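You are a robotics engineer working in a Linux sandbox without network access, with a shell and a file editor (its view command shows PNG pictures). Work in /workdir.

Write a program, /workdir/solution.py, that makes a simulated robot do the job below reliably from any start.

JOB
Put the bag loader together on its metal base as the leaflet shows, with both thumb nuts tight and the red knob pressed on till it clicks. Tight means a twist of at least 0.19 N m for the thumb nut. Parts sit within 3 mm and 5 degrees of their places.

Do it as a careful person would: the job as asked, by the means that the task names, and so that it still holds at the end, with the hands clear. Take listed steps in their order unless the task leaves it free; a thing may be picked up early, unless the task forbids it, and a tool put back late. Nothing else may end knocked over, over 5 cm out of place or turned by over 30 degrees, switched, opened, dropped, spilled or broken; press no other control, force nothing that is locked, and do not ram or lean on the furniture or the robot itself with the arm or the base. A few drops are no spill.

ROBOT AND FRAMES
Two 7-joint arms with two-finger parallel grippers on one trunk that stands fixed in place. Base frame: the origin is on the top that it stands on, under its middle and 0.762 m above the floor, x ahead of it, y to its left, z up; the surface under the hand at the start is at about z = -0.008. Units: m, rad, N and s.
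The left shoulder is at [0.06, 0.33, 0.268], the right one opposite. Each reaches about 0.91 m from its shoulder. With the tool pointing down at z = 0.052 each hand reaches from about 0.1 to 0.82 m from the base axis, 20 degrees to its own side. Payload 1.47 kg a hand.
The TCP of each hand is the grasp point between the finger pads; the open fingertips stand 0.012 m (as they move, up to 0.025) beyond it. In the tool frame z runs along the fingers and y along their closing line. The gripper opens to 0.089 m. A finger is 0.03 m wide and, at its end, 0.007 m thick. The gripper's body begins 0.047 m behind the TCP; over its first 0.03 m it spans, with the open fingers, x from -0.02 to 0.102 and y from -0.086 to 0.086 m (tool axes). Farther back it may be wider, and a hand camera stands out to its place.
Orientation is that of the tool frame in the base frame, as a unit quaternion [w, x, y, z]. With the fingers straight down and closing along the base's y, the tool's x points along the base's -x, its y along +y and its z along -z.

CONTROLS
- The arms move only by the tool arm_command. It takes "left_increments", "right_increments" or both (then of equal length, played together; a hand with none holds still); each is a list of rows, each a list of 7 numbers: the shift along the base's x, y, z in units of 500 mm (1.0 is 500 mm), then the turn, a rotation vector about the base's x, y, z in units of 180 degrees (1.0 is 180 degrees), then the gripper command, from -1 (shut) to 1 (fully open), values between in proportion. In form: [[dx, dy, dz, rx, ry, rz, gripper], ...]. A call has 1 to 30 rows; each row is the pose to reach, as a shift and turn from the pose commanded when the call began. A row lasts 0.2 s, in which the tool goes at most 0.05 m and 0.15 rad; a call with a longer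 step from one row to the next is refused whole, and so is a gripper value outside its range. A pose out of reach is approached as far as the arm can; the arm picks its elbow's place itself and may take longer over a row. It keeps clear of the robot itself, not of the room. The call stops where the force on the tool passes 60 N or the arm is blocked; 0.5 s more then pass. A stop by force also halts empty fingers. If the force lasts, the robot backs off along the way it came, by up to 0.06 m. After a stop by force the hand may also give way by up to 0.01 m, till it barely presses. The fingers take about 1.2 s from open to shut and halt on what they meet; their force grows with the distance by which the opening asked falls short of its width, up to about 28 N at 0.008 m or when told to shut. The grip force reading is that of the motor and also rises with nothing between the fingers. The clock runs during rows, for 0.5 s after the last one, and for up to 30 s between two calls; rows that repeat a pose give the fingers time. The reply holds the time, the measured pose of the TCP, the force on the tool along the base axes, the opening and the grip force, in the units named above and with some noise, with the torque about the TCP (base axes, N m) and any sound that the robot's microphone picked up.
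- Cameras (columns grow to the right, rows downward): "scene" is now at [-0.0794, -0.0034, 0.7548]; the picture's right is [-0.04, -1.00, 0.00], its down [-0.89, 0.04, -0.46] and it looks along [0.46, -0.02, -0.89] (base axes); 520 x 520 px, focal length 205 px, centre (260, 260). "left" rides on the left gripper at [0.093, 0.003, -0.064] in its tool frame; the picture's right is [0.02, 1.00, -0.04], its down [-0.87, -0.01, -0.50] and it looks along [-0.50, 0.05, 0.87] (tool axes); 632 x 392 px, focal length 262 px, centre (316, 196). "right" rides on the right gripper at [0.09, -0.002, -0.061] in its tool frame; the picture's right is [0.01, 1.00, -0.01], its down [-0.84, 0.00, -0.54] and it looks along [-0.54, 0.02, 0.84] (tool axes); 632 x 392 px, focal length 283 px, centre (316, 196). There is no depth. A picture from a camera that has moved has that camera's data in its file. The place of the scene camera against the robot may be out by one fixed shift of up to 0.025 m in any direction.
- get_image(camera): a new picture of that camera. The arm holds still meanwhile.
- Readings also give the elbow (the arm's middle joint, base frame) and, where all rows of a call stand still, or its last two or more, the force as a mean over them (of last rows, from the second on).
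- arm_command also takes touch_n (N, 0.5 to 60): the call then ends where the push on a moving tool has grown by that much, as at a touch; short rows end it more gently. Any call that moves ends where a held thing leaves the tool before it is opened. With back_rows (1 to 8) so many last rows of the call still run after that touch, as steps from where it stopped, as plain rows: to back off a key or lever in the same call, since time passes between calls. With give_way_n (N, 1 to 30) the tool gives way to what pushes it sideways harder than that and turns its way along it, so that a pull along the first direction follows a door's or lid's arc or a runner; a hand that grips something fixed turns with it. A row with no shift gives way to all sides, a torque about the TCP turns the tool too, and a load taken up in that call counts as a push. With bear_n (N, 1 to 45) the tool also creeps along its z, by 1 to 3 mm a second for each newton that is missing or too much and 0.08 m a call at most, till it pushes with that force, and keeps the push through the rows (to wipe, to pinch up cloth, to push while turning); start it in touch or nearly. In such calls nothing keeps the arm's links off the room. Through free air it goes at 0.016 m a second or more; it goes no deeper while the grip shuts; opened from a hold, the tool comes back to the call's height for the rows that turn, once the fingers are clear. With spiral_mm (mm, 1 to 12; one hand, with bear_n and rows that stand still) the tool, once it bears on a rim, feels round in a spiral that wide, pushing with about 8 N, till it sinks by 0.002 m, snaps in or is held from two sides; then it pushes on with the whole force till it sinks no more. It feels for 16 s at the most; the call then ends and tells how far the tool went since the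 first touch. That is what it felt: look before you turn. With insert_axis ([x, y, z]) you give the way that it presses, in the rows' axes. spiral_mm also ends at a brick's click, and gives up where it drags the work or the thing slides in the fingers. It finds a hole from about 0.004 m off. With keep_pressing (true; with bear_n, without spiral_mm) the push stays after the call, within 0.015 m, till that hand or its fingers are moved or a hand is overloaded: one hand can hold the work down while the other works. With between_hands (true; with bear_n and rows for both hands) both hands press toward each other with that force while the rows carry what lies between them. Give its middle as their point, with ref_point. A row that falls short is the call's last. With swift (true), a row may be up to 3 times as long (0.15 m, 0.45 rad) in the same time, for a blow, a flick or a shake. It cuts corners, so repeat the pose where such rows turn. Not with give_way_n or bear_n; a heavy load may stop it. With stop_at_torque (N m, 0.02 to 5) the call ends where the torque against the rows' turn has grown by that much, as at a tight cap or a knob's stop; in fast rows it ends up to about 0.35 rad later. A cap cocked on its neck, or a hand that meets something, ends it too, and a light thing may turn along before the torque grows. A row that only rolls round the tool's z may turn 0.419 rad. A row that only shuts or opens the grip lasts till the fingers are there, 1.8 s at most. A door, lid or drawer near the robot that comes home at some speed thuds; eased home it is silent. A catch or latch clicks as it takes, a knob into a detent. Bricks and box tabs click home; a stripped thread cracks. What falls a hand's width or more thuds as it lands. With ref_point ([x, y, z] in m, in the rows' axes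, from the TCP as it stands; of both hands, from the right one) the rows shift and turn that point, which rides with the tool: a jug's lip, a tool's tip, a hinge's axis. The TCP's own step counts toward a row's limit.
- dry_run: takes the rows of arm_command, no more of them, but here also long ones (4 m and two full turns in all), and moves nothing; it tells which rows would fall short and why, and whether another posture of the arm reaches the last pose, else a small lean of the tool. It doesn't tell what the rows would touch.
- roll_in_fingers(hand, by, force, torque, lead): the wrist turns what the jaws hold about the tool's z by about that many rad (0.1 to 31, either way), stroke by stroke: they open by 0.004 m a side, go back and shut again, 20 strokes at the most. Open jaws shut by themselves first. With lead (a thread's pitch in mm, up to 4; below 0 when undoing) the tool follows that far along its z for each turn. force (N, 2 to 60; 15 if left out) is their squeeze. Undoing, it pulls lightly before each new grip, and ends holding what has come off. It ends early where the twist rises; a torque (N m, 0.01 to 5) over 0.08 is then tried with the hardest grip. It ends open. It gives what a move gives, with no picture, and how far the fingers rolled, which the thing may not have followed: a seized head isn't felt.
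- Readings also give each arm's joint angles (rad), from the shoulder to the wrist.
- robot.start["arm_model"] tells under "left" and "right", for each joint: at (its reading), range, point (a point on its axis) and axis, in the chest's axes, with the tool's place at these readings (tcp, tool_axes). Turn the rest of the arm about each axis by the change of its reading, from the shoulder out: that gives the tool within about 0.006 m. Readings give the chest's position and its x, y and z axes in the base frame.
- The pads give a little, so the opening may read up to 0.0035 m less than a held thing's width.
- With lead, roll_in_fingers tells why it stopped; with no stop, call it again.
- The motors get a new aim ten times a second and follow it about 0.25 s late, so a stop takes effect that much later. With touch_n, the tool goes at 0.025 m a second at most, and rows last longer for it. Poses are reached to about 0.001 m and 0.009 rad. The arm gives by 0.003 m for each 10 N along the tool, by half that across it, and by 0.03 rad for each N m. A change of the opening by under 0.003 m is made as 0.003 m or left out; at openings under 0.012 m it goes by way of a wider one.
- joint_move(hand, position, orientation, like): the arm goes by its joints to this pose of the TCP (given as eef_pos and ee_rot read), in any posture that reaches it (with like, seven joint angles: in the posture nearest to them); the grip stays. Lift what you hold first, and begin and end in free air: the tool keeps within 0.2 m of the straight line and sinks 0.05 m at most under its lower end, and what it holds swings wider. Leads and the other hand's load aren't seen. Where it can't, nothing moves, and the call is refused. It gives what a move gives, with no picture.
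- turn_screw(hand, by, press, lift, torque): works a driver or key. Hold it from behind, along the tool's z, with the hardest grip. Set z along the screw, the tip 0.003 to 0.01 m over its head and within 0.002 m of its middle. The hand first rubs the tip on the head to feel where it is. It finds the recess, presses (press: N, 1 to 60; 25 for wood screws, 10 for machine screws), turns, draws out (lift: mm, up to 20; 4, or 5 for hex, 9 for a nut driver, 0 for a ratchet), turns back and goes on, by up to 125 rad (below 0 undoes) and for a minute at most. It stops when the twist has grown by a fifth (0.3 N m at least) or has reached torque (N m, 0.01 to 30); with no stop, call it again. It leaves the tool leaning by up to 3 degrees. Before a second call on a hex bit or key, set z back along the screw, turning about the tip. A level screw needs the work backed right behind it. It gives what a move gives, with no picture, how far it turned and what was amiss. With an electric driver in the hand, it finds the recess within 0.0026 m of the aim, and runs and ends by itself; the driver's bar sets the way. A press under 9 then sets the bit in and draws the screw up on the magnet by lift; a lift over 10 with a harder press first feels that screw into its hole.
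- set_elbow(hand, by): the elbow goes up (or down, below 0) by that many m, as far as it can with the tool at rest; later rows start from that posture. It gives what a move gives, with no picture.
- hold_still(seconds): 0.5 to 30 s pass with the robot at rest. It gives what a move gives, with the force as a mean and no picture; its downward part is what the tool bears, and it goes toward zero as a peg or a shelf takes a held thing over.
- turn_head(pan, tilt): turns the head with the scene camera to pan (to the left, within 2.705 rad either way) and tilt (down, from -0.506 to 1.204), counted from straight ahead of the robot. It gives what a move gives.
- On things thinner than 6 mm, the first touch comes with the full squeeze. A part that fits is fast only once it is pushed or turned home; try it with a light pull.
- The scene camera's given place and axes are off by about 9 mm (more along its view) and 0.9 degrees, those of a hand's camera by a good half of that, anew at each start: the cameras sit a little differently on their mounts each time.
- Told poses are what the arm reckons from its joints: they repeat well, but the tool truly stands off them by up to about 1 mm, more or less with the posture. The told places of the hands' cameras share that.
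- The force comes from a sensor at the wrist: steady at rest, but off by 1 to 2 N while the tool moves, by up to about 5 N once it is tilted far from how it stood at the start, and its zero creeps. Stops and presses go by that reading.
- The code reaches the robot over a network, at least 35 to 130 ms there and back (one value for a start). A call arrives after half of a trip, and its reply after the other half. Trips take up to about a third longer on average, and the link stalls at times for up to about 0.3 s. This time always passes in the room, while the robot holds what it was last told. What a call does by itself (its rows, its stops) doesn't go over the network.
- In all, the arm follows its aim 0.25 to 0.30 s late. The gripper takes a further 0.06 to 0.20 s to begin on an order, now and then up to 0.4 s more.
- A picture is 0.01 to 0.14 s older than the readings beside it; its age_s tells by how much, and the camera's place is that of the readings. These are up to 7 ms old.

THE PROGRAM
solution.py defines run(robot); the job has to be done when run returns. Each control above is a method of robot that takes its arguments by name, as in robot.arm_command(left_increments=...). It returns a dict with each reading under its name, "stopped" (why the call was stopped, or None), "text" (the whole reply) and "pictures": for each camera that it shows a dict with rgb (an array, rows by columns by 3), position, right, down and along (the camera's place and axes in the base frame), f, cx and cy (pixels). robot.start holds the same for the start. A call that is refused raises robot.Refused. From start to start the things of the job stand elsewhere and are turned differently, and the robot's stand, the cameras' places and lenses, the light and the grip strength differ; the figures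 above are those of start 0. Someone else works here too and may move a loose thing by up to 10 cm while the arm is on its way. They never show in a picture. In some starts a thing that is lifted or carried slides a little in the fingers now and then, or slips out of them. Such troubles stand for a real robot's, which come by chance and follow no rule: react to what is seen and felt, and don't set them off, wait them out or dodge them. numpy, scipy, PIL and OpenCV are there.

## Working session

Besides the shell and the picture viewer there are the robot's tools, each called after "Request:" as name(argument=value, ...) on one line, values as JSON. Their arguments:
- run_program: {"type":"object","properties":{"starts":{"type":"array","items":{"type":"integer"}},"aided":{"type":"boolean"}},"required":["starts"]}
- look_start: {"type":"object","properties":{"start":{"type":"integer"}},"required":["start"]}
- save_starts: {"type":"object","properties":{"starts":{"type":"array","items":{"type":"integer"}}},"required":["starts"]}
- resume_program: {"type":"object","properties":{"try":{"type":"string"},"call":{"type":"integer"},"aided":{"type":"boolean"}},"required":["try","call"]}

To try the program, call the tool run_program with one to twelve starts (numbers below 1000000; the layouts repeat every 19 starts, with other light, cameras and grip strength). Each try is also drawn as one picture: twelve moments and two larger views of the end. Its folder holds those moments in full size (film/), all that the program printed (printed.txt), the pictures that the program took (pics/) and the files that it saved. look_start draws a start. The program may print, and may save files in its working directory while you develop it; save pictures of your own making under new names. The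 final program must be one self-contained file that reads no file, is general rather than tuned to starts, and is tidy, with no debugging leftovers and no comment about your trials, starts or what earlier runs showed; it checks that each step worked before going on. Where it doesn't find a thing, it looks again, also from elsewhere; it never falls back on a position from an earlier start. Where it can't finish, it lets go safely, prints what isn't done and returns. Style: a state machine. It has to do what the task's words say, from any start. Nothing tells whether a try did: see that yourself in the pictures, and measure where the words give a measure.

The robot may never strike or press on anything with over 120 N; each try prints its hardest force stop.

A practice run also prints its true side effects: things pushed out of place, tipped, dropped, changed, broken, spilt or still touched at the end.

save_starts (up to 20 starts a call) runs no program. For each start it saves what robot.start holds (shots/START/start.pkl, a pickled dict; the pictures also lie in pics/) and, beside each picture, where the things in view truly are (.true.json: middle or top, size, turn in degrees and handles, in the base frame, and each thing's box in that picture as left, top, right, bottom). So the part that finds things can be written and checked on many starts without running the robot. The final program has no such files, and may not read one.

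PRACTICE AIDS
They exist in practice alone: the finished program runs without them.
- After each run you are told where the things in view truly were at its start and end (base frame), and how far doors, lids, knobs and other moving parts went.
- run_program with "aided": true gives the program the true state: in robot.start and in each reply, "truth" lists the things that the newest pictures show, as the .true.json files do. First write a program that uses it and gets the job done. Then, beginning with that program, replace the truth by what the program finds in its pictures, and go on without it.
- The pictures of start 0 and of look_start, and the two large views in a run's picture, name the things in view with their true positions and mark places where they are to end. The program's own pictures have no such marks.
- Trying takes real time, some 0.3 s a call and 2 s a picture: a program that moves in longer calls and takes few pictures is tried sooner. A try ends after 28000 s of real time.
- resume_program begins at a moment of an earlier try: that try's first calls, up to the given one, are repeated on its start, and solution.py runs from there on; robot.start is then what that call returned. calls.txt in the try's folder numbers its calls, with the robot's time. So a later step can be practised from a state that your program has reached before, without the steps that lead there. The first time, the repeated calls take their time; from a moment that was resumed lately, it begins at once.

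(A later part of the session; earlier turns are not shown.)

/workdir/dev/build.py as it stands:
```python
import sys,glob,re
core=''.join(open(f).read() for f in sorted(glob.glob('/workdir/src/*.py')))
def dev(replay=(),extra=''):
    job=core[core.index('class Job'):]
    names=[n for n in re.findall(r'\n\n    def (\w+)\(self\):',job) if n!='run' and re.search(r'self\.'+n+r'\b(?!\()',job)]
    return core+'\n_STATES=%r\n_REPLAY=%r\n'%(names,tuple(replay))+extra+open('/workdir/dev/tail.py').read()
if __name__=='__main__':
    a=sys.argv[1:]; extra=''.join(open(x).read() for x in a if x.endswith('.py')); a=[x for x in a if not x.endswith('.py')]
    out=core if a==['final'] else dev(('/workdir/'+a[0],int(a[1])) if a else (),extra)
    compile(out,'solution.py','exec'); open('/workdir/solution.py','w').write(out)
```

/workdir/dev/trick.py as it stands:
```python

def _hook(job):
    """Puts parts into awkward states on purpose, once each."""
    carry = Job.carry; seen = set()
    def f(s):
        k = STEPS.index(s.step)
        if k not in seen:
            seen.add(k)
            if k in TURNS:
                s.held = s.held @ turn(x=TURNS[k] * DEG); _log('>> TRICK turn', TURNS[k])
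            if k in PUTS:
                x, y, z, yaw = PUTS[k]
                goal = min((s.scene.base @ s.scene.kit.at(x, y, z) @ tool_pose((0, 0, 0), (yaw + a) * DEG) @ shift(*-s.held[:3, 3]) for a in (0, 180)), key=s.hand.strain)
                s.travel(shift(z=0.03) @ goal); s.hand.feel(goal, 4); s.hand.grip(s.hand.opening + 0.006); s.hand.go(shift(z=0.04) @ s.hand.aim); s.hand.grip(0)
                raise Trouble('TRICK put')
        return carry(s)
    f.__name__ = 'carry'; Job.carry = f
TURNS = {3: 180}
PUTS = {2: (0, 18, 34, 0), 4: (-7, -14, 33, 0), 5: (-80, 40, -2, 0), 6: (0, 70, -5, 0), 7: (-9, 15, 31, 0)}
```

```bash
cd /workdir && cat src/c_fit.py src/d_find.py src/f_scene.py
```

```text
# ---------------------------------------------------------------- pictures

class Camera:
    """A hand's camera: its told place on the tool, and the measured error of that place."""

    def __init__(self):
        self.mounts = []
        self.mount = np.eye(4)
        self.error = np.zeros(6)

    def note_mount(self, mount):
        self.mounts.append(mount)
        stack = np.array(self.mounts)
        self.mount = frame(Rotation.from_matrix(stack[:, :3, :3]).mean().as_matrix(),
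                           np.median(stack[:, :3, 3], axis=0))


class View:
    """A picture, with where its camera and the tool stood."""

    HUES = {"red": (-2, 23), "yellow": (42, 22), "blue": (219, 24)}

    def __init__(self, picture, camera=None, opening=FULL_OPENING):
        self.rgb = cv2.GaussianBlur(np.asarray(picture["rgb"], np.float32), (0, 0), 0.6)
        self.focal = picture["f"]
        self.centre = np.array([picture["cx"], picture["cy"]]) - 0.5
        axes = np.array([picture["right"], picture["down"], picture["along"]]).T
        self.told = frame(Rotation.from_matrix(axes).as_matrix(), picture["position"])
        self.camera = camera
        self.opening = opening
        self.paints = {}

    @property
    def pose(self):
        return self.told @ nudge(self.camera.error) if self.camera else self.told

    @property
    def tool(self):
        return self.told @ inverse(self.camera.mount)

    def fingers(self):
        """The hand's own fingers as a list of (shape, pose)."""
        return [(finger_cover(round(self.opening / MM)), self.tool)] if self.camera else []

    def pixels(self, points):
        """Pixels of points given in the camera's frame."""
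        return points[..., :2] / np.maximum(points[..., 2:], 1e-3) * self.focal + self.centre

    def within(self, pixels, border=3):
        rows, columns = self.rgb.shape[:2]
        return ((pixels > border) & (pixels < (columns - 1 - border, rows - 1 - border))).all(axis=-1)

    def paint(self, colour):
        """For each pixel, from 0 to 1, how surely it has this saturated colour."""
        if colour not in self.paints:
            few = self.rgb[::4, ::4].reshape(-1, 3) + 1
            grey = few[(few.min(axis=1) > 0.7 * few.max(axis=1)) & (few.min(axis=1) > 40)]
            cast = unit(grey.sum(axis=0) + 1) * 3 ** 0.5
            hue, saturation, value = cv2.split(cv2.cvtColor(self.rgb / np.float32(cast), cv2.COLOR_RGB2HSV))
            middle, width = self.HUES[colour]
            off = abs((hue - middle + 180) % 360 - 180)
            self.paints[colour] = (((width - off) / 5).clip(0, 1) * ((saturation - 0.3) / 0.15).clip(0, 1)
                                   * ((saturation * value - 10) / 15).clip(0, 1))
        return self.paints[colour]


def sample(image, pixels, method=cv2.INTER_LINEAR):
    return cv2.remap(image, pixels.astype(np.float32), None, method, borderMode=cv2.BORDER_REPLICATE)


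# ---------------------------------------------------------------- fitting shapes to edges

SIDES, HOLES, CREASES = 6, 6, 7


def visible_edges(view, shape, to_camera, cover=()):
    """The shape's edge points that the view shows, with their pixels, outward normals and groups.

    The outline is grouped by the side that it faces; the rims of holes and the creases are groups too.
    """
    eye = inverse(to_camera)[:3, 3]
    sight = unit(eye - shape.points)
    first, second = (sight * shape.first).sum(axis=1), (sight * shape.second).sum(axis=1)
    outline = (first > 0) != (second > 0)
    hole = (shape.first == shape.second).all(axis=1)
    crease = shape.sharp & (np.minimum(first, second) > 0.15) & (hole | (shape.bevel == 0))
    chosen = np.flatnonzero(outline | crease)
    chosen = chosen[view.within(view.pixels(apply(to_camera, shape.points[chosen])))]
    chosen = chosen[~shape.hides(eye, (shape.points + 2 * MM * hole[:, None] * shape.first)[chosen])]
    for other, pose in cover:
        to_other = inverse(pose) @ view.pose @ to_camera
        chosen = chosen[~other.hides(apply(to_other, eye), apply(to_other, shape.points[chosen]))]
    corner = (shape.first + shape.second)[chosen]
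    outward = unit(np.cross(shape.tangents[chosen], sight[chosen]))
    outward *= np.where((outward * corner).sum(axis=1) < 0, -1, 1)[:, None]
    square = abs((shape.first * shape.second).sum(axis=1))[chosen, None] < 0.01
    points = shape.points[chosen] + shape.bevel * square * (outward - corner)
    pixels, ahead, aside = (view.pixels(apply(to_camera, points + 0.1 * MM * step))
                            for step in (0, shape.tangents[chosen], outward))
    normals = unit(ahead - pixels)[:, ::-1] * (1, -1)
    normals *= np.where((normals * (aside - pixels)).sum(axis=1) < 0, -1, 1)[:, None]
    sides = np.round(np.arctan2(*normals.T) * SIDES / (2 * np.pi)).astype(int) % SIDES
    return points, pixels, normals, np.select([outline[chosen], hole[chosen]], [sides, HOLES], CREASES)


def nearest_edges(view, colour, pixels, normals, outline, reach):
    """For each edge point, the offset (px) of the best picture edge along its normal, and its weight."""
    steps = np.arange(-round(2 * reach) - 4, round(2 * reach) + 5) / 2
    line = pixels[:, None] + normals[:, None] * steps[:, None]
    along = normals[:, None, ::-1] * (1, -1)
    profile = sum(sample(view.rgb, line + k * along, cv2.INTER_CUBIC) for k in (-1.5, -0.5, 0.5, 1.5)) / 4
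    slope = norm(profile[:, 4:-2] - profile[:, 2:-4])
    before, peak, after = slope[:, :-2], slope[:, 1:-1], slope[:, 2:]
    faint = 1.5 + profile[:, 4:-4].mean(axis=2) / 30
    steps = steps[4:-4]
    if colour in View.HUES:
        paint = sample(view.paint(colour), line)
        apt = 0.1 + 0.9 * (1.5 * (paint[:, :-8] - paint[:, 8:])).clip(0, 1)
    else:
        brighter = (profile[:, 2:-6] - profile[:, 6:-2]).sum(axis=2) > 0
        apt = np.where(brighter == (colour == "white"), 1.0, 0.5)
    apt = np.where(outline[:, None], apt, 1.0)
    merit = ((peak > before) & (peak >= after)) * apt * peak / (peak + 3 * faint)
    merit *= np.exp(-(steps / reach) ** 2)
    best = np.arange(len(pixels)), merit.argmax(axis=1)
    before, peak, after = before[best], peak[best], after[best]
    offsets = steps[best[1]] + 0.25 * ((after - before) / np.maximum(2 * peak - before - after, 1e-6)).clip(-2, 2)
    weights = (merit[best] > 0) * peak ** 2 / (peak ** 2 + faint[best] ** 2)
    return offsets, weights * np.minimum(1, 0.3 + 1.4 * apt[best])


def support(evidence):
    """How well the tracks' edge points lie on picture edges, from 0 to 1. A short side counts like a long one."""
    total, weight = 0.2, 1.0
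    for agreement, groups in evidence:
        shares = ([1] * SIDES + [2, 0.5]) / (np.bincount(groups, minlength=CREASES + 1) + 3)
        total, weight = total + agreement @ shares[groups], weight + shares[groups].sum()
    return total / weight


def fit_edges(tracks, spread, reach, start=None):
    """Finds the unknowns with which the shapes' edges meet the pictures' edges, from up to reach px off.

    A track is (view, shape, place, cover): place(unknowns) takes the shape into the camera's frame,
    and cover lists what may hide it. spread is how far from zero each unknown is expected.
    Gives the unknowns and each track's evidence: how well each edge point agrees, and its group.
    """
    spread = np.asarray(spread, float)
    unknowns = np.zeros(len(spread)) if start is None else np.array(start, float)
    probes = 1e-6 * np.eye(len(spread))
    involved = [[k for k, probe in enumerate(probes) if (place(unknowns + probe) != place(unknowns)).any()]
                for _, _, place, _ in tracks]
    for reach in [*np.geomspace(reach, 1.5, 2 + int(2.5 * np.log(reach / 1.5))), 1.5]:
        blocks, groups = [], []
        for (view, shape, place, cover), columns in zip(tracks, involved):
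            points, pixels, normals, group = visible_edges(view, shape, place(unknowns), cover)
            block = np.zeros((len(points), len(spread) + 2))
            if len(points):
                block[:, -2], block[:, -1] = nearest_edges(view, shape.colour, pixels, normals, group < SIDES, reach)
            for k in columns:
                moved = view.pixels(apply(place(unknowns + probes[k]), points))
                block[:, k] = ((moved - pixels) * normals).sum(axis=1) * 1e6
            blocks.append(block)
            groups.append(group)
        stack = np.vstack(blocks)
        jacobian, offsets, weights = stack[:, :-2], stack[:, -2], stack[:, -1]
        step = np.zeros(len(spread))
        for slack in max(0.3, 0.2 * reach) * np.array([2.5, 1.5, 1, 1, 1]):
            trust = weights / (slack ** 2 + (jacobian @ step - offsets) ** 2) / 6
            step = np.linalg.solve((jacobian.T * trust) @ jacobian + np.diag(spread ** -2),
                                   jacobian.T @ (trust * offsets) - unknowns / spread ** 2)
        unknowns = unknowns + step
    agreements = [block[:, -1] * np.exp(-(block[:, :-2] @ step - block[:, -2]) ** 2) for block in blocks]
    return unknowns, list(zip(agreements, groups))


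def fit_pose(views, shape, pose, spread, error, cover=(), axes=np.eye(4), riders=()):
    """Refines a pose that may be off by error (m). Gives the pose and its mean support in the views.

    spread is how far it is expected to shift along (mm) and to turn about (degrees) each of the axes.
    cover and riders are lists of (shape, pose): what may hide the shape, and what moves with it.
    """
    pivot, bodies = frame(axes[:3, :3], pose[:3, 3]), [(shape, pose), *riders]

    def track(view, body):
        start, rest = inverse(view.pose) @ pivot, inverse(pivot) @ body[1]
        others = [other for other in bodies if other is not body]
        return view, body[0], lambda six: start @ nudge(six) @ rest, [*cover, *others, *view.fingers()]

    tracks = [track(view, body) for view in views for body in bodies]
    reach = max(2, *(error * view.focal / max(0.06, norm(view.pose[:3, 3] - pose[:3, 3])) for view in views))
    six, evidence = fit_edges(tracks, np.multiply(spread, [MM] * 3 + [DEG] * 3), reach)
    return pivot @ nudge(six) @ inverse(pivot) @ pose, support(evidence)


# ---------------------------------------------------------------- finding things

def spot(view, shape, centre, radius, cover=(), cell=2 * MM, count=4, stance=np.eye(4)):
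    """Searches the level plane round centre for the shape's outline and colour.

    Gives the best matches as (score, pose).
    """
    ticks = np.arange(-radius, radius, cell)
    ground = np.stack(np.broadcast_arrays(ticks[None], ticks[:, None], 0.0), axis=-1) + centre
    pixels = view.pixels(apply(inverse(view.pose), ground))
    coarse = ground[1::3, 1::3]
    hidden = np.zeros(coarse.shape[:2], bool)
    for other, pose in [*cover, *view.fingers()]:
        eye, points = (apply(inverse(pose), p) for p in (view.pose[:3, 3], coarse.reshape(-1, 3)))
        hidden |= other.hides(eye, points).reshape(hidden.shape)
    hidden = cv2.resize(hidden.astype(np.float32), ground.shape[:2]) > 0.1
    shown = view.within(pixels) & ~hidden
    if shown.sum() < 100:
        return []
    top = sample(view.rgb, pixels)
    level = np.log(top + 25)
    warmth = cv2.GaussianBlur(2 * level[..., 0] - level[..., 1] - level[..., 2], (0, 0), 1)
    dx, dy = (cv2.Sobel(np.dstack([level, 1.5 * warmth]), -1, *order) / 8 for order in ((1, 0), (0, 1)))
    strength = (dx ** 2 + dy ** 2).sum(axis=2)
    strength += 0.02 ** 2 + 3 * np.percentile(strength[shown], 40)
    dark = np.percentile(top[shown].mean(axis=1), 30)
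    if shape.colour == "white":
        paint = (top.min(axis=2) / dark - 1.1).clip(0, 0.6) / 0.6
    elif shape.colour == "black":
        board = np.percentile(warmth[shown & (top.mean(axis=2) < 1.3 * dark)], 30)
        paint = (1.6 - top.max(axis=2) / dark).clip(0, 0.7) / 0.7 * (0.3 + (warmth - board) / 0.12).clip(0, 1)
    else:
        paint = sample(view.paint(shape.colour), pixels)
    layers = [(dx ** 2 - dy ** 2).sum(axis=2) / strength, 2 * (dx * dy).sum(axis=2) / strength, paint]
    layers = [cv2.GaussianBlur(np.float32(layer * shown), (0, 0), 0.7) for layer in layers]

    corners = apply(stance, np.vstack(shape.pieces))[:, :2] / cell
    sides = ConvexHull(corners).equations
    size = int(norm(corners).max()) + 6
    patch = np.stack(np.meshgrid(*[np.arange(-size, size + 1)] * 2), axis=-1)
    is_round = np.ptp(sides[:, 2]) < 0.5
    span = np.pi if (-corners @ sides[:, :2].T + sides[:, 2]).max() < 0.5 else 2 * np.pi
    yaws = [0.0] if is_round else np.arange(0, span, 2.5 / size)
    scores = []
    for yaw in yaws:
        normals = sides[:, :2] @ turn(z=yaw)[:2, :2].T
        gaps = patch @ normals.T + sides[:, 2]
        gap, (nx, ny) = gaps.max(axis=2), np.moveaxis(normals[gaps.argmax(axis=2)], 2, 0)
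        edge, inside, around = (1 - abs(gap)).clip(0), gap < 0, (gap > 1) & (gap < 5)
        kernels = [(nx ** 2 - ny ** 2) * edge / edge.sum(), 2 * nx * ny * edge / edge.sum(),
                   inside / inside.sum() - around / around.sum()]
        scores.append(sum(cv2.filter2D(layer, -1, kernel, borderType=cv2.BORDER_CONSTANT)
                          for layer, kernel in zip(layers, kernels)) / 2)
    score, best_yaw = np.max(scores, axis=0), np.argmax(scores, axis=0)
    matches = []
    for _ in range(count):
        peak = np.unravel_index(score.argmax(), score.shape)
        matches.append((score[peak], frame(pos=ground[peak]) @ turn(z=yaws[best_yaw[peak]]) @ stance))
        score[shape.distance(apply(inverse(matches[-1][1]), ground.reshape(-1, 3))).reshape(score.shape) < 7 * MM] = 0
    return matches


def countersink_contrast(views, kit, kind, pose):
    """How unevenly the light falls round a part's holes. Only its upper face is countersunk."""
    circles = np.vstack([ring(radius, 0, sides=16) for radius in (3, 3.5, 4, 5, 7)])
    ticks, contrasts = np.linspace(-1.8, 1.8, 37), []
    for view, hole in itertools.product(views, kit.countersinks.get(kind, [])):
        around = apply(pose, (hole + circles) * kit.mm)
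        points = apply(pose, (hole + box(ticks, ticks, [0])[:, None] + circles) * kit.mm)
        pixels = view.pixels(apply(inverse(view.pose), points))
        hidden = any(finger.hides(apply(inverse(tool), view.pose[:3, 3]), apply(inverse(tool), around)).any()
                     for finger, tool in view.fingers())
        if view.within(pixels).all() and not hidden:
            colours = sample(view.rgb, pixels).reshape(-1, 5, 16, 3)
            chroma = np.ptp(colours[:, :3], axis=3)
            centred = colours[((chroma[..., :8] - chroma[..., 8:]) ** 2).sum(axis=(1, 2)).argmin()].sum(axis=2)
            cone, flat = np.fft.rfft(centred[3:])[:, 1] / (8 * centred[4].mean())
            contrasts.append(abs(cone - flat * 5 / 7))
    return np.median(contrasts) if len(contrasts) > 2 else np.inf


# ---------------------------------------------------------------- calibrating a hand's camera

def finger_outlines():
    """The straight edges of each fully open finger, as the hand's camera sees them (tool frame)."""
    half = FULL_OPENING / MM / 2
    edges = [((-15, half, -20), (-15, half, 8), (-1, 0, 0), (0, -1, 0)),
             ((-12, half, 11.3), (11, half, 11.3), (0, 0, 1), (0, -1, 0)),
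             ((16, half + 2, 9.9), (16, half + 5.5, 9.9), (0, 0, 1), (1, 0, 0)),
             ((16, half + 6.5, -3), (16, half + 6.5, 8), (0, 1, 0), (1, 0, 0))]
    return [Shape([], [np.array(edge) * (1, side, 1) * [[MM], [MM], [1], [1]] for edge in edges],
                  "black", spacing=0.5 * MM) for side in (1, -1)]


def find_fingers(blend):
    """The shift of the camera that brings the fingers' outlines onto the dark fingers in the picture."""
    to_camera = inverse(blend.camera.mount)
    edges = [visible_edges(blend, shape, to_camera) for shape in finger_outlines()]
    points, normals = (np.vstack([edge[k] for edge in edges])[::4] for k in (0, 2))
    across, along = np.arange(-18, 18.1, 1.5), np.arange(-30, 30.1, 2)
    shifts = box(across, across, along) * MM
    pixels = blend.pixels(apply(to_camera, points) - shifts[:, None])
    level = np.log(blend.rgb.mean(axis=2) + 10)
    contrast = (sample(level, pixels + 3 * normals) - sample(level, pixels - 3 * normals)).clip(-0.5, 0.5)
    return shifts[(contrast * blend.within(pixels)).sum(axis=1).argmax()]


def calibrate(views, kit, near):
    """Measures a camera's error, the base's pose and the kit's scale from views all round the base.

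    Gives the base's pose, the kit, and the lesser of the base's and the fingers' support.
    """
    camera, base = views[0].camera, kit.shapes["base"]
    blend = copy.copy(views[0])
    blend.rgb = np.mean([view.rgb for view in views], axis=0)
    camera.error = np.r_[find_fingers(blend), 0, 0, 0]
    # Unknowns: camera error, base shift and turn, two scales, finger spread, then each view's arm error.
    spread = np.r_[[0.01] * 10, 0.06, 0.1, 0.2 * MM, ([0.4 * MM] * 3 + [0.0012] * 3) * len(views)]
    fingers = [(blend, shape, lambda u, side=side: inverse(camera.mount @ nudge(u[:6])) @ shift(y=side * u[12]), [])
               for shape, side in zip(finger_outlines(), (1, -1))]

    def attempt(guess, start, reach):
        def pose(u):
            return nudged(guess, np.r_[u[6:9], 0, 0, u[9]])

        def place(u, k):
            eye = views[k].told @ nudge(u[:6]) @ nudge(u[13 + 6 * k:19 + 6 * k])
            return inverse(eye) @ pose(u) @ np.diag([1 + u[10], 1 + u[10], 1 + u[11], 1])

        tracks = [(view, base, functools.partial(place, k=k), view.fingers()) for k, view in enumerate(views)]
        unknowns, evidence = fit_edges(tracks + fingers, spread, reach, start)
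        return support(evidence[:-2]), support(evidence[-2:]), pose(unknowns), unknowns

    start = np.r_[camera.error, np.zeros(len(spread) - 6)]
    guesses = [spot(views[0], base, near + rise * UP, 0.14, cell=3 * MM, count=1)[0][1] for rise in (-0.01, 0, 0.01)]
    _, _, rough, start = max((attempt(guess, start, 14) for guess in guesses), key=lambda a: a[0])
    start[6:10] = 0
    results = []
    for half_turn, stretch in itertools.product((0, np.pi), (-0.1, 0, 0.1)):
        start[11] = stretch
        results.append(attempt(rough @ turn(z=half_turn), start, 5))
    on_base, on_fingers, pose, unknowns = max(results, key=lambda a: a[0])
    camera.error = unknowns[:6]
    return pose, Kit(kit.across * (1 + unknowns[10]), kit.height * (1 + unknowns[11])), min(on_base, on_fingers)


# ---------------------------------------------------------------- what stands where

# close: the hand that has measured the pose from nearby, or None.
Sighting = collections.namedtuple("Sighting", "kind pose support close", defaults=[None])

# How far a fit may shift (mm) and turn (degrees) a thing, by what is known of it.
LEVEL = (10, 10, 0.3, 0.1, 0.1, 15)
ANYHOW = (10, 10, 8, 12, 12, 15)
HELD = (0.35, 0.3, 3, 0.3, 0.7, 0.3)
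SLID = (4, 0.3, 8, 0.3, 12, 0.3)
STILL = (0.7, 0.7, 0.3, 0.06, 0.06, 0.3)
SEATED = (2, 2, 0.7, 0.5, 0.5, 8)
NESTED = (0.7, 0.7, 0.02, 0.01, 0.01, 0.4)
FAINT_FIT, GOOD_FIT, SURE_FIT = 0.4, 0.5, 0.7

# Heights over the board (mm of the drawing) at which a dropped part may be caught on other things.
PERCHES = (15, 32, 48, 62)


def best(sightings):
    return max(sightings, key=lambda seen: seen.support)


class Scene:
    """The things of the job: the base, the parts on it by their step, and the loose ones."""

    def __init__(self, columns):
        self.kit = Kit()
        self.base = np.eye(4)
        self.done = {}
        self.loose = []
        self.columns = Shape([lathe([(0.048, -0.05), (0.048, 0.1)], x, y, 8) for x, y in columns], spacing=20 * MM)

    def height(self, over_board):
        return (self.base @ self.kit.at(0, 0, over_board - 30))[2, 3]

    def assembly(self, but=()):
        parts = [self.body(step) for step in self.done if step not in but]
        return [(self.kit.shapes["base"], self.base), *parts]

    def body(self, step):
        return self.kit.shapes[step.kind], self.base @ self.done[step]

    def ground(self):
        return [(self.kit.board, self.base), (self.columns, np.eye(4))]

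    def leaflet(self):
        return [(self.kit.leaflet_zone, self.base)]

    def parts(self, but=None):
        return [(self.kit.shapes[seen.kind], seen.pose) for seen in self.loose
                if seen is not but and seen.support > GOOD_FIT]

    def expect(self, kind, pose):
        """Notes that a part of this kind should be looked for about here."""
        self.loose.append(Sighting(kind, frame(pos=(*pose[:2, 3], self.height(10))) @ turn(z=yaw_of(pose)), 1.0))

    def seated(self, step, pose):
        """The pose in the base's frame, made level at the height of the step's seat."""
        pose = inverse(self.base) @ pose
        return shift(*pose[:2, 3], self.kit.seat(step)[2, 3]) @ turn(z=yaw_of(pose))

    def sits(self, step, pose, slack, twist, proud=0.0):
        """Whether a part in this pose lies flat in the step's place, off by less than slack and twist."""
        shape, seat, pose = self.kit.shapes[step.kind], self.kit.seat(step), inverse(self.base) @ pose
        symmetry = KINDS[step.kind].symmetry
        in_line = abs(wrap(symmetry * (yaw_of(pose) - step.yaw))) < symmetry * twist or symmetry > 2
        lifts = (apply(pose, shape.points) - apply(seat, shape.points))[:, 2]
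        return apart(pose, seat) < slack and in_line and -3 * MM < lifts.max() < proud + 2.6 * MM

    def is_square(self, closely):
        """Whether the pusher stands within its tolerance, or even well within it."""
        slack, twist = (1.5, 2.5) if closely else (2.6, 4)
        return self.sits(PUSHER, self.body(PUSHER)[1], slack * MM, twist * DEG)

    def slide(self, pose):
        """Notes that the pusher now stands in this pose, and with it the knob if that is on."""
        self.done.update({step: self.seated(step, pose) for step in SLIDING if step in self.done})

    def measure(self, views, shape, guesses, cover):
        """The pose and support of a part that should be seated at one of the guesses."""
        pose, quality = max((fit_pose(views, shape, guess, SEATED, 3 * MM, cover) for guess in guesses),
                            key=lambda fit: fit[1])
        askew, better = fit_pose(views, shape, pose, ANYHOW, 6 * MM, cover)
        return (askew, better) if better > quality + 0.06 else (pose, quality)

    def measure_base(self, views, spread, cover):
        (shape, pose), *parts = self.assembly()
        return fit_pose(views, shape, pose, spread, 2.5 * MM, cover, riders=parts)[0]

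    def distinct(self, sightings):
        """The sightings, best first, without those that overlap a better one."""
        kept, shapes = [], self.kit.shapes
        for seen in sorted(sightings, key=lambda seen: -seen.support):
            if clearance(shapes[seen.kind], seen.pose, [(shapes[old.kind], old.pose) for old in kept]) > -2.5 * MM \
                    and all(norm(seen.pose[:3, 3] - old.pose[:3, 3]) > 12 * MM for old in kept):
                kept.append(seen)
        return kept

    def sighting(self, views, kind, guess, spread, error):
        """Fits a loose part. An unlikely pose has to fit better, and one that is sunk in something hardly counts."""
        shape, assembly = self.kit.shapes[kind], self.assembly()
        pose, quality = fit_pose(views, shape, guess, spread, error, assembly)
        sunk = any(other.distance(apply(inverse(place) @ pose, shape.points)).min() < -3.5 * MM
                   or other is shape and norm((place - pose)[:3, 3]) < 8 * MM
                   for other, place in assembly + self.ground())
        return Sighting(kind, pose, quality - 0.05 * (spread == ANYHOW) - 0.04 * (tilt_of(pose) > 1) - 0.3 * sunk)

    def sightings(self, views, kind, centre, radius, thorough):
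        """The loose parts of this kind round centre; if thorough, also toppled ones and those on other things."""
        shape, eye, found = self.kit.shapes[kind], views[-1].pose[:3, 3], []
        stances = [turn(*np.multiply(fall, DEG)) for fall in [(0, 0), *KINDS[kind].falls * thorough]]

        def search(stance, rests, spread):
            levels = [self.height(rest) - shape.extent(stance)[0] for rest in rests]
            for score, match in spot(views[-1], shape, np.r_[centre[:2], levels[0]], radius,
                                     self.assembly() + self.leaflet(), count=3, stance=stance):
                if score > 0.2 and all(apart(seen.pose, match) > 0.02 for seen in found if seen.support > SURE_FIT):
                    ray = (eye - match[:3, 3]) / (eye[2] - levels[0])
                    guesses = [shift(*ray * (level - levels[0])) @ match for level in levels]
                    found.append(best(self.sighting(views, kind, guess, spread, 15 * MM) for guess in guesses))

        def rock(seen):
            tilts = [nudged(seen.pose, np.r_[0, 0, 0, axis]) for axis in ring(14 * DEG, 0, sides=5)]
            other = best(self.sighting(views, kind, guess, ANYHOW, 8 * MM) for guess in [seen.pose, *tilts])
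            return rock(other) if other.support > seen.support + 0.03 else best([seen, other])

        for stance in stances:
            search(stance, KINDS[kind].rests, LEVEL)
        if thorough and all(seen.support < SURE_FIT for seen in found):
            for stance, perch in itertools.product(stances, PERCHES if len(views) > 1 else PERCHES[1:3]):
                search(stance, [perch], ANYHOW)
        if thorough and len(views) > 1:
            found = [rock(seen) for seen in sorted(found, key=lambda seen: -seen.support)[:5]]
        return self.distinct(seen for seen in found if seen.support > FAINT_FIT)

    def update(self, views, centre, radius, wanted):
        """Adds what the views show of the parts that are still to be fitted."""
        for kind in dict.fromkeys(step.kind for step in STEPS if step not in self.done):
            self.loose += self.sightings(views, kind, centre, radius, kind == wanted)
        self.loose = self.distinct(self.loose)
```

```bash
cd /workdir && python3 dev/build.py dev/trick.py && wc -l solution.py && cp -r src old/src_027
```

```text
1831 solution.py
```

Request:
run_program(starts=[0,6], aided=true)

```text
start 0: the program ran to its end; ended at 592 s after 383 calls; force stops 0; side effects: none; picture: runs/027_start0/film.png
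truly, at the start (base frame, m): nose plate middle [0.406, -0.047, 0.014], turned -111.0 degrees; guide rail middle [0.191, 0.118, 0.009], turned -85.0 degrees; guide rail middle [0.379, 0.197, 0.009], turned 1.0 degrees; bridge bar middle [0.26, -0.161, 0.012], turned 57.0 degrees; pusher block middle [0.365, -0.156, 0.016], turned 72.0 degrees; thumb nut middle [0.319, -0.31, 0.001], turned -113.0 degrees; thumb nut middle [0.407, -0.214, 0.008], turned -85.0 degrees; pusher knob middle [0.207, 0.03, 0.013], turned 85.0 degrees; bag loader leaflet middle [0.557, -0.071, 0.12], turned -89.0 degrees; loader base middle [0.278, -0.058, 0.033], turned -92.0 degrees; bag loader kitting board middle [0.306, -0.041, 0.002], turned -92.0 degrees
truly, at the end (base frame, m): nose plate middle [0.278, -0.034, 0.031], turned -91.0 degrees; guide rail middle [0.314, -0.059, 0.037], turned -92.0 degrees; guide rail middle [0.292, -0.055, 0.041], turned -91.0 degrees; bridge bar middle [0.26, -0.161, 0.012], turned 57.0 degrees; pusher block middle [0.365, -0.156, 0.016], turned 72.0 degrees; thumb nut middle [0.319, -0.31, 0.001], turned -113.0 degrees; thumb nut middle [0.407, -0.214, 0.008], turned -85.0 degrees; pusher knob middle [0.207, 0.03, 0.013], turned 85.0 degrees; loader base middle [0.278, -0.058, 0.033], turned -92.0 degrees
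Not done: guide rail, bridge bar, thumb nut, thumb nut, pusher block, red knob

start 6: the program ran to its end; ended at 1941 s after 1046 calls; force stops 0; side effects: none; picture: runs/027_start6/film.png
truly, at the start (base frame, m): nose plate middle [0.305, -0.008, 0.018], turned -110.0 degrees; guide rail middle [0.108, 0.087, 0.013], turned 93.0 degrees; guide rail middle [0.228, 0.172, 0.013], turned 154.0 degrees; bridge bar middle [0.138, -0.093, 0.016], turned -97.0 degrees; pusher block middle [0.288, -0.155, 0.02], turned -170.0 degrees; thumb nut middle [0.246, 0.115, 0.012], turned 49.0 degrees; thumb nut middle [0.213, -0.188, 0.012], turned 136.0 degrees; pusher knob middle [0.18, -0.22, 0.017], turned 165.0 degrees; bag loader leaflet middle [0.455, -0.033, 0.112], turned -103.0 degrees; bag loader kitting board middle [0.217, 0.014, 0.007], turned -103.0 degrees; loader base middle [0.187, 0.003, 0.035], turned -103.0 degrees
truly, at the end (base frame, m): nose plate middle [0.192, 0.025, 0.033], turned -103.0 degrees; guide rail middle [0.153, 0.01, 0.039], turned 77.0 degrees; guide rail middle [0.221, -0.005, 0.039], turned 78.0 degrees; bridge bar middle [0.194, 0.033, 0.05], turned -102.0 degrees; pusher block middle [0.182, -0.023, 0.049], turned -103.0 degrees; thumb nut middle [0.228, 0.026, 0.061], turned 169.0 degrees; thumb nut middle [0.16, 0.041, 0.061], turned -69.0 degrees; pusher knob middle [0.182, -0.023, 0.065], turned 166.0 degrees
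The bag loader is put together.
```

```bash
cd /workdir && python3 dev/sum.py 027 && grep -n -E '^(==|>>)' runs/027_start0/log.txt | cut -c1-160 | tail -90
```

```text
027_start0 n382 cpu140  0FCSCSipcRVipcnk 1ipcnk 2ipRViGViGViGViGViGVpRViEND | 104:DROP; 217:TRICK put; 358:fingers met something on way to guide rail; JUDGE 1 0 50![-3. 50.  4.] 142![136. -14. -37.]!a31 215![184.  98. -52.] 256![184. 170. -52.] 118![ 69.  90. -32.]!a16 143![-111.  -74.  -52.]
027_start6 n1045 cpu223  0FCSCSipcnk 1ipcnk 2ipRViGVipcnk 3ipcHDipcHDipcnk 4ipRViGVipcnkWk 5ipRViGViiSSipcDipcnkWk 6ipRVipcDipcnkQV 7ipRVipcnkPkQVQV 8END | 182:TRICK put; JUDGE 0 0 1 0 1 1 2 2
1:== find_base 0 cpu 0
14:== calibrate_hand 0 cpu 1
44:== survey 0 cpu 4
57:== calibrate_hand 0 cpu 9
92:== survey 0 cpu 11
105:== choose 0 cpu 16
107:== inspect 0 cpu 16
120:== choose 0 cpu 24
122:== pick 0 cpu 24
132:== carry 0 cpu 24
135:>> Trouble: stopped in row 4 (right hand): the held thing left the tool; the commanded pose is now the measured one
136:== recover 0 cpu 24
139:== review 0 cpu 24
140:== choose 0 cpu 24
142:== inspect 0 cpu 26
155:== choose 0 cpu 33
157:== pick 0 cpu 33
167:== carry 0 cpu 33
173:== insert 0 cpu 33
188:== check 0 cpu 33
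200:>> sits 0 True [-0.4  0.4  0.1] tilt 0.3 yaw -0.0
202:== choose 1 cpu 34
204:== inspect 1 cpu 34
215:== choose 1 cpu 37
217:== pick 1 cpu 37
227:== carry 1 cpu 37
233:== insert 1 cpu 37
248:== check 1 cpu 37
260:>> sits 1 True [-0.4  0.5  0.2] tilt 0.5 yaw -0.1
263:== choose 2 cpu 37
271:== inspect 2 cpu 37
282:== choose 2 cpu 40
284:== pick 2 cpu 40
303:>> Trouble: TRICK put
304:== recover 2 cpu 40
307:== review 2 cpu 40
319:== choose 2 cpu 40
327:== inspect 2 cpu 44
343:== choose 2 cpu 49
344:== drag 2 cpu 57
352:== review 2 cpu 58
364:== choose 2 cpu 58
366:== inspect 2 cpu 60
378:== choose 2 cpu 65
379:== drag 2 cpu 73
387:== review 2 cpu 74
399:== choose 2 cpu 74
401:== inspect 2 cpu 76
414:== choose 2 cpu 82
415:== drag 2 cpu 89
423:== review 2 cpu 90
435:== choose 2 cpu 90
437:== inspect 2 cpu 93
449:== choose 2 cpu 98
450:== drag 2 cpu 106
458:== review 2 cpu 107
470:== choose 2 cpu 107
472:== inspect 2 cpu 109
485:== choose 2 cpu 115
486:== drag 2 cpu 123
494:== review 2 cpu 124
506:== choose 2 cpu 124
508:== pick 2 cpu 124
517:>> Trouble: the fingers met something on the way to the guide rail
518:== recover 2 cpu 124
521:== review 2 cpu 124
533:== choose 2 cpu 124
535:== inspect 2 cpu 127
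548:== choose 2 cpu 133
549:== finish 2 cpu 140
556:>> Not done: guide rail, bridge bar, thumb nut, thumb nut, pusher block, red knob
557:>> JUDGE 1 0 50![-3. 50.  4.] 142![136. -14. -37.]!a31 215![184.  98. -52.] 256![184. 170. -52.] 118![ 69.  90. -32.]!a16 143![-111.  -74.  -52.]
```

View /workdir/runs/027_start0/film.png

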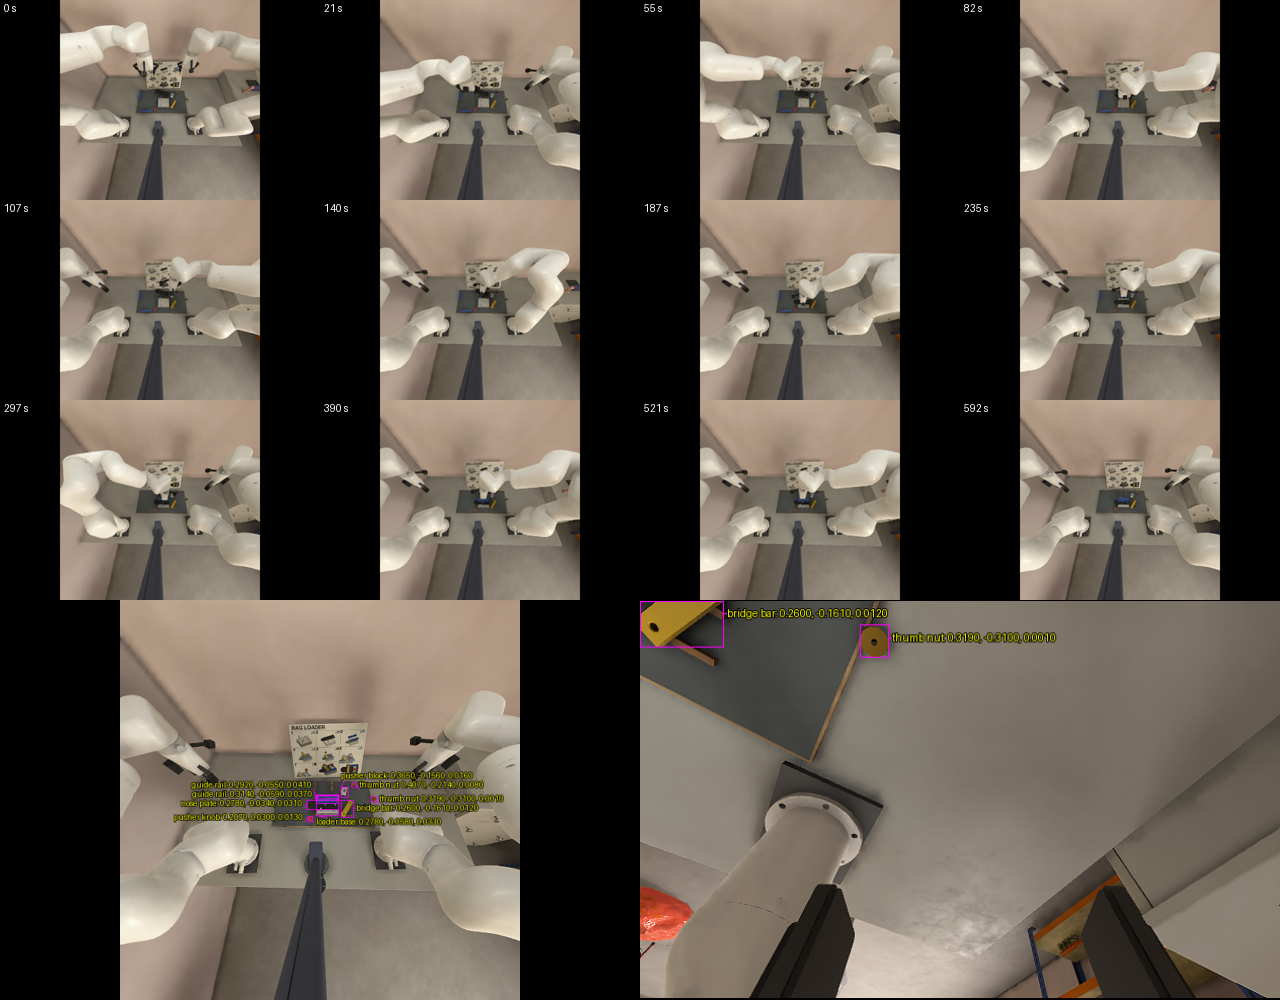

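```bash
cd /workdir && sed -n '327,352p;379,387p;415,423p;486,494p;506,520p' runs/027_start0/log.txt | cut -c1-330; echo; grep -n -A8 '== drag' runs/027_start6/log.txt | cut -c1-300
```

```text
== inspect 2 cpu 44
235 dry r ok
236 t323 joint_move r   p [ 298.1 -329.3  226. ] F [0.1, 0.2, -0.4] w88.9 g0 q7 -0.5 
237 t324 joint_move r   p [ 296.3 -238.9  191.7] F [0.3, 0.1, -0.2] w88.9 g0 q7 -0.2 
238 t326 joint_move r   p [ 295.7 -149.8  156.8] F [0.5, -0.4, -0.3] w88.9 g0 q7 0.1 
239 t327 joint_move r   p [293.1 -59.3 122.1] F [-0.1, 0.2, -0.8] w88.9 g0 q7 0.4 
240 t328  r n2 d[ 0.  0. -0.]  p [293.4 -59.8 122.5] F [-0.1, 0.5, -0.6] w88.9 g0 q7 0.4 
241 img right
242 t330 joint_move r   p [293.9 -58.9 122.3] F [0.5, 0.1, -0.4] w88.9 g0 q7 -0.7 
243 t331  r n2 d[0. 0. 0.]  p [293.5 -59.2 122.2] F [0.4, 0.1, -0.5] w88.9 g0 q7 -0.7 
244 img right
   see rail q0.74 [294.9 -58.6  41.6] yaw 87.6 tilt 0.9; q0.41 [314.9 -59.6  37.8] yaw 87.4 tilt 1.0
   see bar q0.83 [ 260.7 -160.    11.6] yaw 146.8 tilt 0.0
   see nut q0.45 [ 230.6 -139.6    7.6] yaw 3.3 tilt 0.0; q0.41 [ 290.7 -180.2    7.6] yaw -10.2 tilt 0.0
   see pusher q0.75 [ 364.6 -156.7    5.8] yaw 161.9 tilt 0.0
   see knob q0.71 [207.9  30.1  12.7] yaw -2.5 tilt 0.0
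== choose 2 cpu 49
== drag 2 cpu 57
245 t347  r n2 d[0. 0. 0.]  p [293.5 -59.2 122.1] F [0.2, 0.1, -0.2] w0.0 g22 q7 -0.7 
246 t348 joint_move r   p [294.8 -58.7 122. ] F [-0.1, 0.1, -0.3] w0.0 g22 q7 -0.1 
247 t349  r n2 d[ 0.   0.  -7.3]  p [295.3 -58.6 115.1] F [-0.3, -0.2, 0.0] w0.0 g22 q7 -0.2 
248 t353  r n19 d[  0.   0. -52.] {'touch_n': 3} p [295.3 -58.6  73.8] F [0.2, -0.4, 0.3] w0.0 g22 q7 -0.2 stopped in row 16 (right hand): the force on the tool changed by as much as was asked; the commanded pose now lies on the row's line, as far along as the tool got
249 t355  r n7 d[-15.2   9.7  -0. ] {'bear_n': 4} p [280.7 -49.1  74. ] F [2.3, -1.3, 5.0] w0.0 g21 q7 -0.1 
250 t356  r n3 d[ 0.  0. 20.]  p [279.2 -48.8  91.5] F [-0.3, 0.3, -0.5] w0.0 g22 q7 -0.1 
251 t358  r n3 d[ 0.   0.  28.6]  p [279.9 -49.1 120.5] F [0.1, 0.4, -0.3] w0.0 g22 q7 -0.1 
== review 2 cpu 58
== drag 2 cpu 73
268 t390  r n2 d[0. 0. 0.]  p [287.2 -53.6 122.4] F [0.2, 0.2, -0.2] w0.0 g23 q7 -0.6 
269 t391  r n2 d[ 5.2 -1.8 -0. ]  p [292.4 -55.9 122.5] F [-0.1, 0.0, -0.7] w0.0 g22 q7 -0.7 
270 t392  r n2 d[ 0.   0.  -8.1]  p [292.8 -55.6 114.3] F [-0.3, 0.1, -0.6] w0.0 g23 q7 -0.7 
271 t396  r n19 d[  0.   0. -52.] {'touch_n': 3} p [292.9 -55.3  73.8] F [-0.1, 0.2, 0.2] w0.0 g23 q7 -0.7 stopped in row 16 (right hand): the force on the tool changed by as much as was asked; the commanded pose now lies on the row's line, as far along as the tool got
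272 t398  r n7 d[-8.3 15.9  0. ] {'bear_n': 4} p [284.3 -39.2  74. ] F [0.5, -0.8, 2.4] w0.0 g22 q7 -0.6 
273 t399  r n3 d[ 0.  0. 20.]  p [283.9 -39.6  92.5] F [0.1, 0.1, -0.4] w0.0 g23 q7 -0.6 
274 t400  r n3 d[ 0.   0.  28.6]  p [284.3 -39.9 121.2] F [0.2, -0.1, -0.5] w0.0 g22 q7 -0.6 
== review 2 cpu 74
== drag 2 cpu 89
291 t434  r n2 d[0. 0. 0.]  p [288.7 -47.5 122.4] F [0.2, 0.0, -0.4] w0.0 g22 q7 -0.7 
292 t435  r n2 d[ 3.9 -7.8 -0. ]  p [292.3 -55.  122.5] F [0.2, 0.5, -0.6] w0.0 g22 q7 -0.7 
293 t436  r n2 d[ 0.   0.  -8.2]  p [292.2 -55.4 114.3] F [0.1, 0.2, 0.1] w0.0 g23 q7 -0.7 
294 t440  r n19 d[  0.   0. -52.] {'touch_n': 3} p [292.3 -55.3  74.2] F [-0.3, 0.0, 0.3] w0.0 g23 q7 -0.7 stopped in row 16 (right hand): the force on the tool changed by as much as was asked; the commanded pose now lies on the row's line, as far along as the tool got
295 t441  r n6 d[-8.3 16.  -0. ] {'bear_n': 4} p [283.7 -39.2  74.1] F [-0.2, -1.1, 3.8] w0.0 g23 q7 -0.6 
296 t443  r n3 d[ 0.  0. 20.]  p [284.2 -39.5  92.4] F [-0.2, 0.3, -0.7] w0.0 g22 q7 -0.6 
297 t444  r n3 d[ 0.   0.  28.2]  p [283.8 -39.6 121. ] F [-0.1, 0.0, -0.6] w0.0 g23 q7 -0.6 
== review 2 cpu 90
== drag 2 cpu 123
337 t521  r n2 d[0. 0. 0.]  p [288.3 -47.1 122.2] F [-0.7, 0.4, -0.6] w0.0 g22 q7 -0.7 
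338 t522 joint_move r   p [292.6 -55.1 122.1] F [-0.3, 0.5, -0.2] w0.0 g21 q7 -0.1 
339 t524  r n2 d[ 0.   0.  -7.6]  p [292.6 -54.8 114.7] F [-0.3, 0.4, -0.6] w0.0 g22 q7 -0.1 
340 t527  r n19 d[  0.   0. -52.] {'touch_n': 3} p [292.8 -55.   74.1] F [-0.3, 0.1, 0.4] w0.0 g22 q7 -0.1 stopped in row 16 (right hand): the force on the tool changed by as much as was asked; the commanded pose now lies on the row's line, as far along as the tool got
341 t529  r n7 d[-8.3 16.  -0. ] {'bear_n': 4} p [284.3 -39.1  74. ] F [0.1, -1.4, 2.8] w0.0 g23 q7 -0.1 
342 t530  r n3 d[ 0.  0. 20.]  p [283.8 -39.2  92.6] F [-0.5, 0.4, -0.4] w0.0 g22 q7 -0.1 
343 t532  r n3 d[ 0.   0.  28.3]  p [284.  -38.9 121.1] F [0.0, 0.2, -0.6] w0.0 g22 q7 -0.1 
== review 2 cpu 124
== choose 2 cpu 124
352 dry r ok
== pick 2 cpu 124
353 t542  r n2 d[0. 0. 0.]  p [279.2 -37.5 153.7] F [-0.1, 0.3, -0.4] w28.3 g0 q7 -0.1 
354 t544 joint_move r   p [313.1 -59.8 135.6] F [-0.2, 0.1, -0.4] w28.3 g0 q7 -0.7 
355 t545  r n2 d[0. 0. 0.]  p [312.8 -59.7 135.7] F [-0.3, 0.4, -0.5] w28.3 g0 q7 -0.7 
356 t549  r n17 d[  0.8   0.2 -45. ] {'touch_n': 8} p [313.7 -59.3  89.7] F [-0.4, 0.2, 0.1] w28.3 g0 q7 -0.7 
357 img right
   fit rail q0.73 [314.7 -59.1  37.6] yaw 87.4 tilt 1.1 d [ 0.09 -0.05 -0.04  0.01  0.   -0.05]
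   fit rail q0.82 [314.7 -59.1  37.6] yaw 87.5 tilt 1.0 d [ 0.04 -0.03  0.01  0.01  0.   -0.02]
358 t551  r n11 d[  0.6   0.1 -30. ] {'touch_n': 8} p [314.2 -59.   74.9] F [-0.9, -0.1, 0.7] w28.3 g1 q7 -0.7 stopped in row 8 (right hand): the force on the tool changed by as much as was asked; the commanded pose now lies on the row's line, as far along as the tool got
>> Trouble: the fingers met something on the way to the guide rail
== recover 2 cpu 124
359 t552  r n3 d[-0.4 -0.1 20. ]  p [314.1 -59.2  94.7] F [-0.2, 0.4, -0.4] w28.3 g0 q7 -0.7 
360 t554  r n3 d[ 0.   0.  28.5]  p [313.5 -58.7 123.5] F [-0.1, 0.5, -0.1] w28.3 g0 q7 -0.7 

276:== drag 2 cpu 40
277-201 t288  r n3 d[ 0.   0.  47.8]  p [202.6  -1.2 170.1] F [0.3, 0.1, 0.1] w88.7 g0 q7 -0.2 
278-202 t289 joint_move r   p [260.2  -0.5 170.1] F [0.1, 0.7, 0.6] w88.7 g0 q7 -0.3 
279-203 t291 joint_move r   p [ 269.8 -106.   192.4] F [-0.3, 0.5, 0.4] w88.7 g0 q7 -0.5 
280-204 t292 joint_move r   p [ 280.3 -211.1  214.6] F [0.2, 0.2, 0.0] w88.7 g0 q7 -0.5 
281-205 t293 joint_move r   p [ 290.1 -315.8  237.9] F [0.3, 0.4, 0.3] w88.7 g0 q7 -0.7 
282-206 t294 joint_move r   p [ 299.8 -420.6  260.1] F [0.1, 0.5, 0.4] w88.7 g0 q7 -0.9 
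283-207 t295  r n2 d[0. 0. 0.]  p [ 299.8 -420.1  260.1] F [0.0, 0.2, 0.4] w88.7 g0 q7 -0.9 
284-208 t298  l n2 d[0. 0. 0.]  p [299.9 419.6 260.1] F [-0.4, -0.4, -0.1] w0.0 g22 q7 -0.9 
--
631:== drag 4 cpu 89
632-460 t697  l n3 d[ 0.  0. 48.]  p [174.4  11.5 170.3] F [0.0, -0.6, -0.5] w88.7 g0 q7 -0.0 
633-461 t699 joint_move l   p [261.   11.7 169.9] F [-0.3, -0.1, -0.4] w88.7 g0 q7 -0.3 
634-462 t700 joint_move l   p [270.4 114.1 191.9] F [-0.1, -0.3, -0.1] w88.7 g0 q7 -0.5 
635-463 t701 joint_move l   p [279.8 215.5 215.1] F [0.1, -0.4, -0.3] w88.7 g0 q7 -0.5 
636-464 t702 joint_move l   p [289.8 318.4 237.2] F [-0.1, -0.2, -0.3] w88.7 g0 q7 -0.7 
637-465 t704 joint_move l   p [299.7 420.8 260.6] F [-0.2, -0.4, 0.0] w88.7 g0 q7 -0.9 
638-466 t705  l n2 d[0. 0. 0.]  p [299.8 420.2 260.3] F [-0.2, -0.5, -0.1] w88.7 g0 q7 -0.9 
639-467 t707  r n2 d[0. 0. 0.]  p [ 299.7 -420.1  259.8] F [0.1, -0.3, -0.4] w0.0 g21 q7 -0.9 
--
845:== drag 5 cpu 126
846-615 t1094  l n2 d[0. 0. 0.]  p [237.8  64.2 125.2] F [0.5, -0.4, -0.2] w0.0 g21 q7 0.2 
847-616 t1097 joint_move l   p [249.   74.7 125.4] F [0.4, -0.6, -0.1] w0.0 g21 q7 -1.4 
848-617 t1098  l n2 d[  0.    0.  -32.4]  p [249.4  75.   93.8] F [0.5, -0.6, 0.1] w0.0 g21 q7 -1.4 
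849-618 t1102  l n19 d[  0.   0. -52.] {'touch_n': 3} p [249.4  74.9  53.3] F [0.5, -0.8, 0.2] w0.0 g21 q7 -1.4 stopped in row 16 (left hand): the force on the tool changed by as much as was asked; the commanded pose now lies on the row's line, as far along as the tool got
850-619 t1103  l n6 d[ 13.1 -12.3   0. ] {'bear_n': 4} p [262.3  63.3  52.5] F [0.9, 0.2, 1.6] w0.0 g21 q7 -1.4 
851-620 t1105  l n3 d[ 0.  0. 20.]  p [262.   63.1  72.3] F [0.7, -0.6, -0.1] w0.0 g21 q7 -1.4 
852-621 t1106  l n5 d[ 0.   0.  52.2]  p [262.2  63.  124.2] F [0.6, -0.5, 0.0] w0.0 g21 q7 -1.4 
853-== review 5 cpu 127
```

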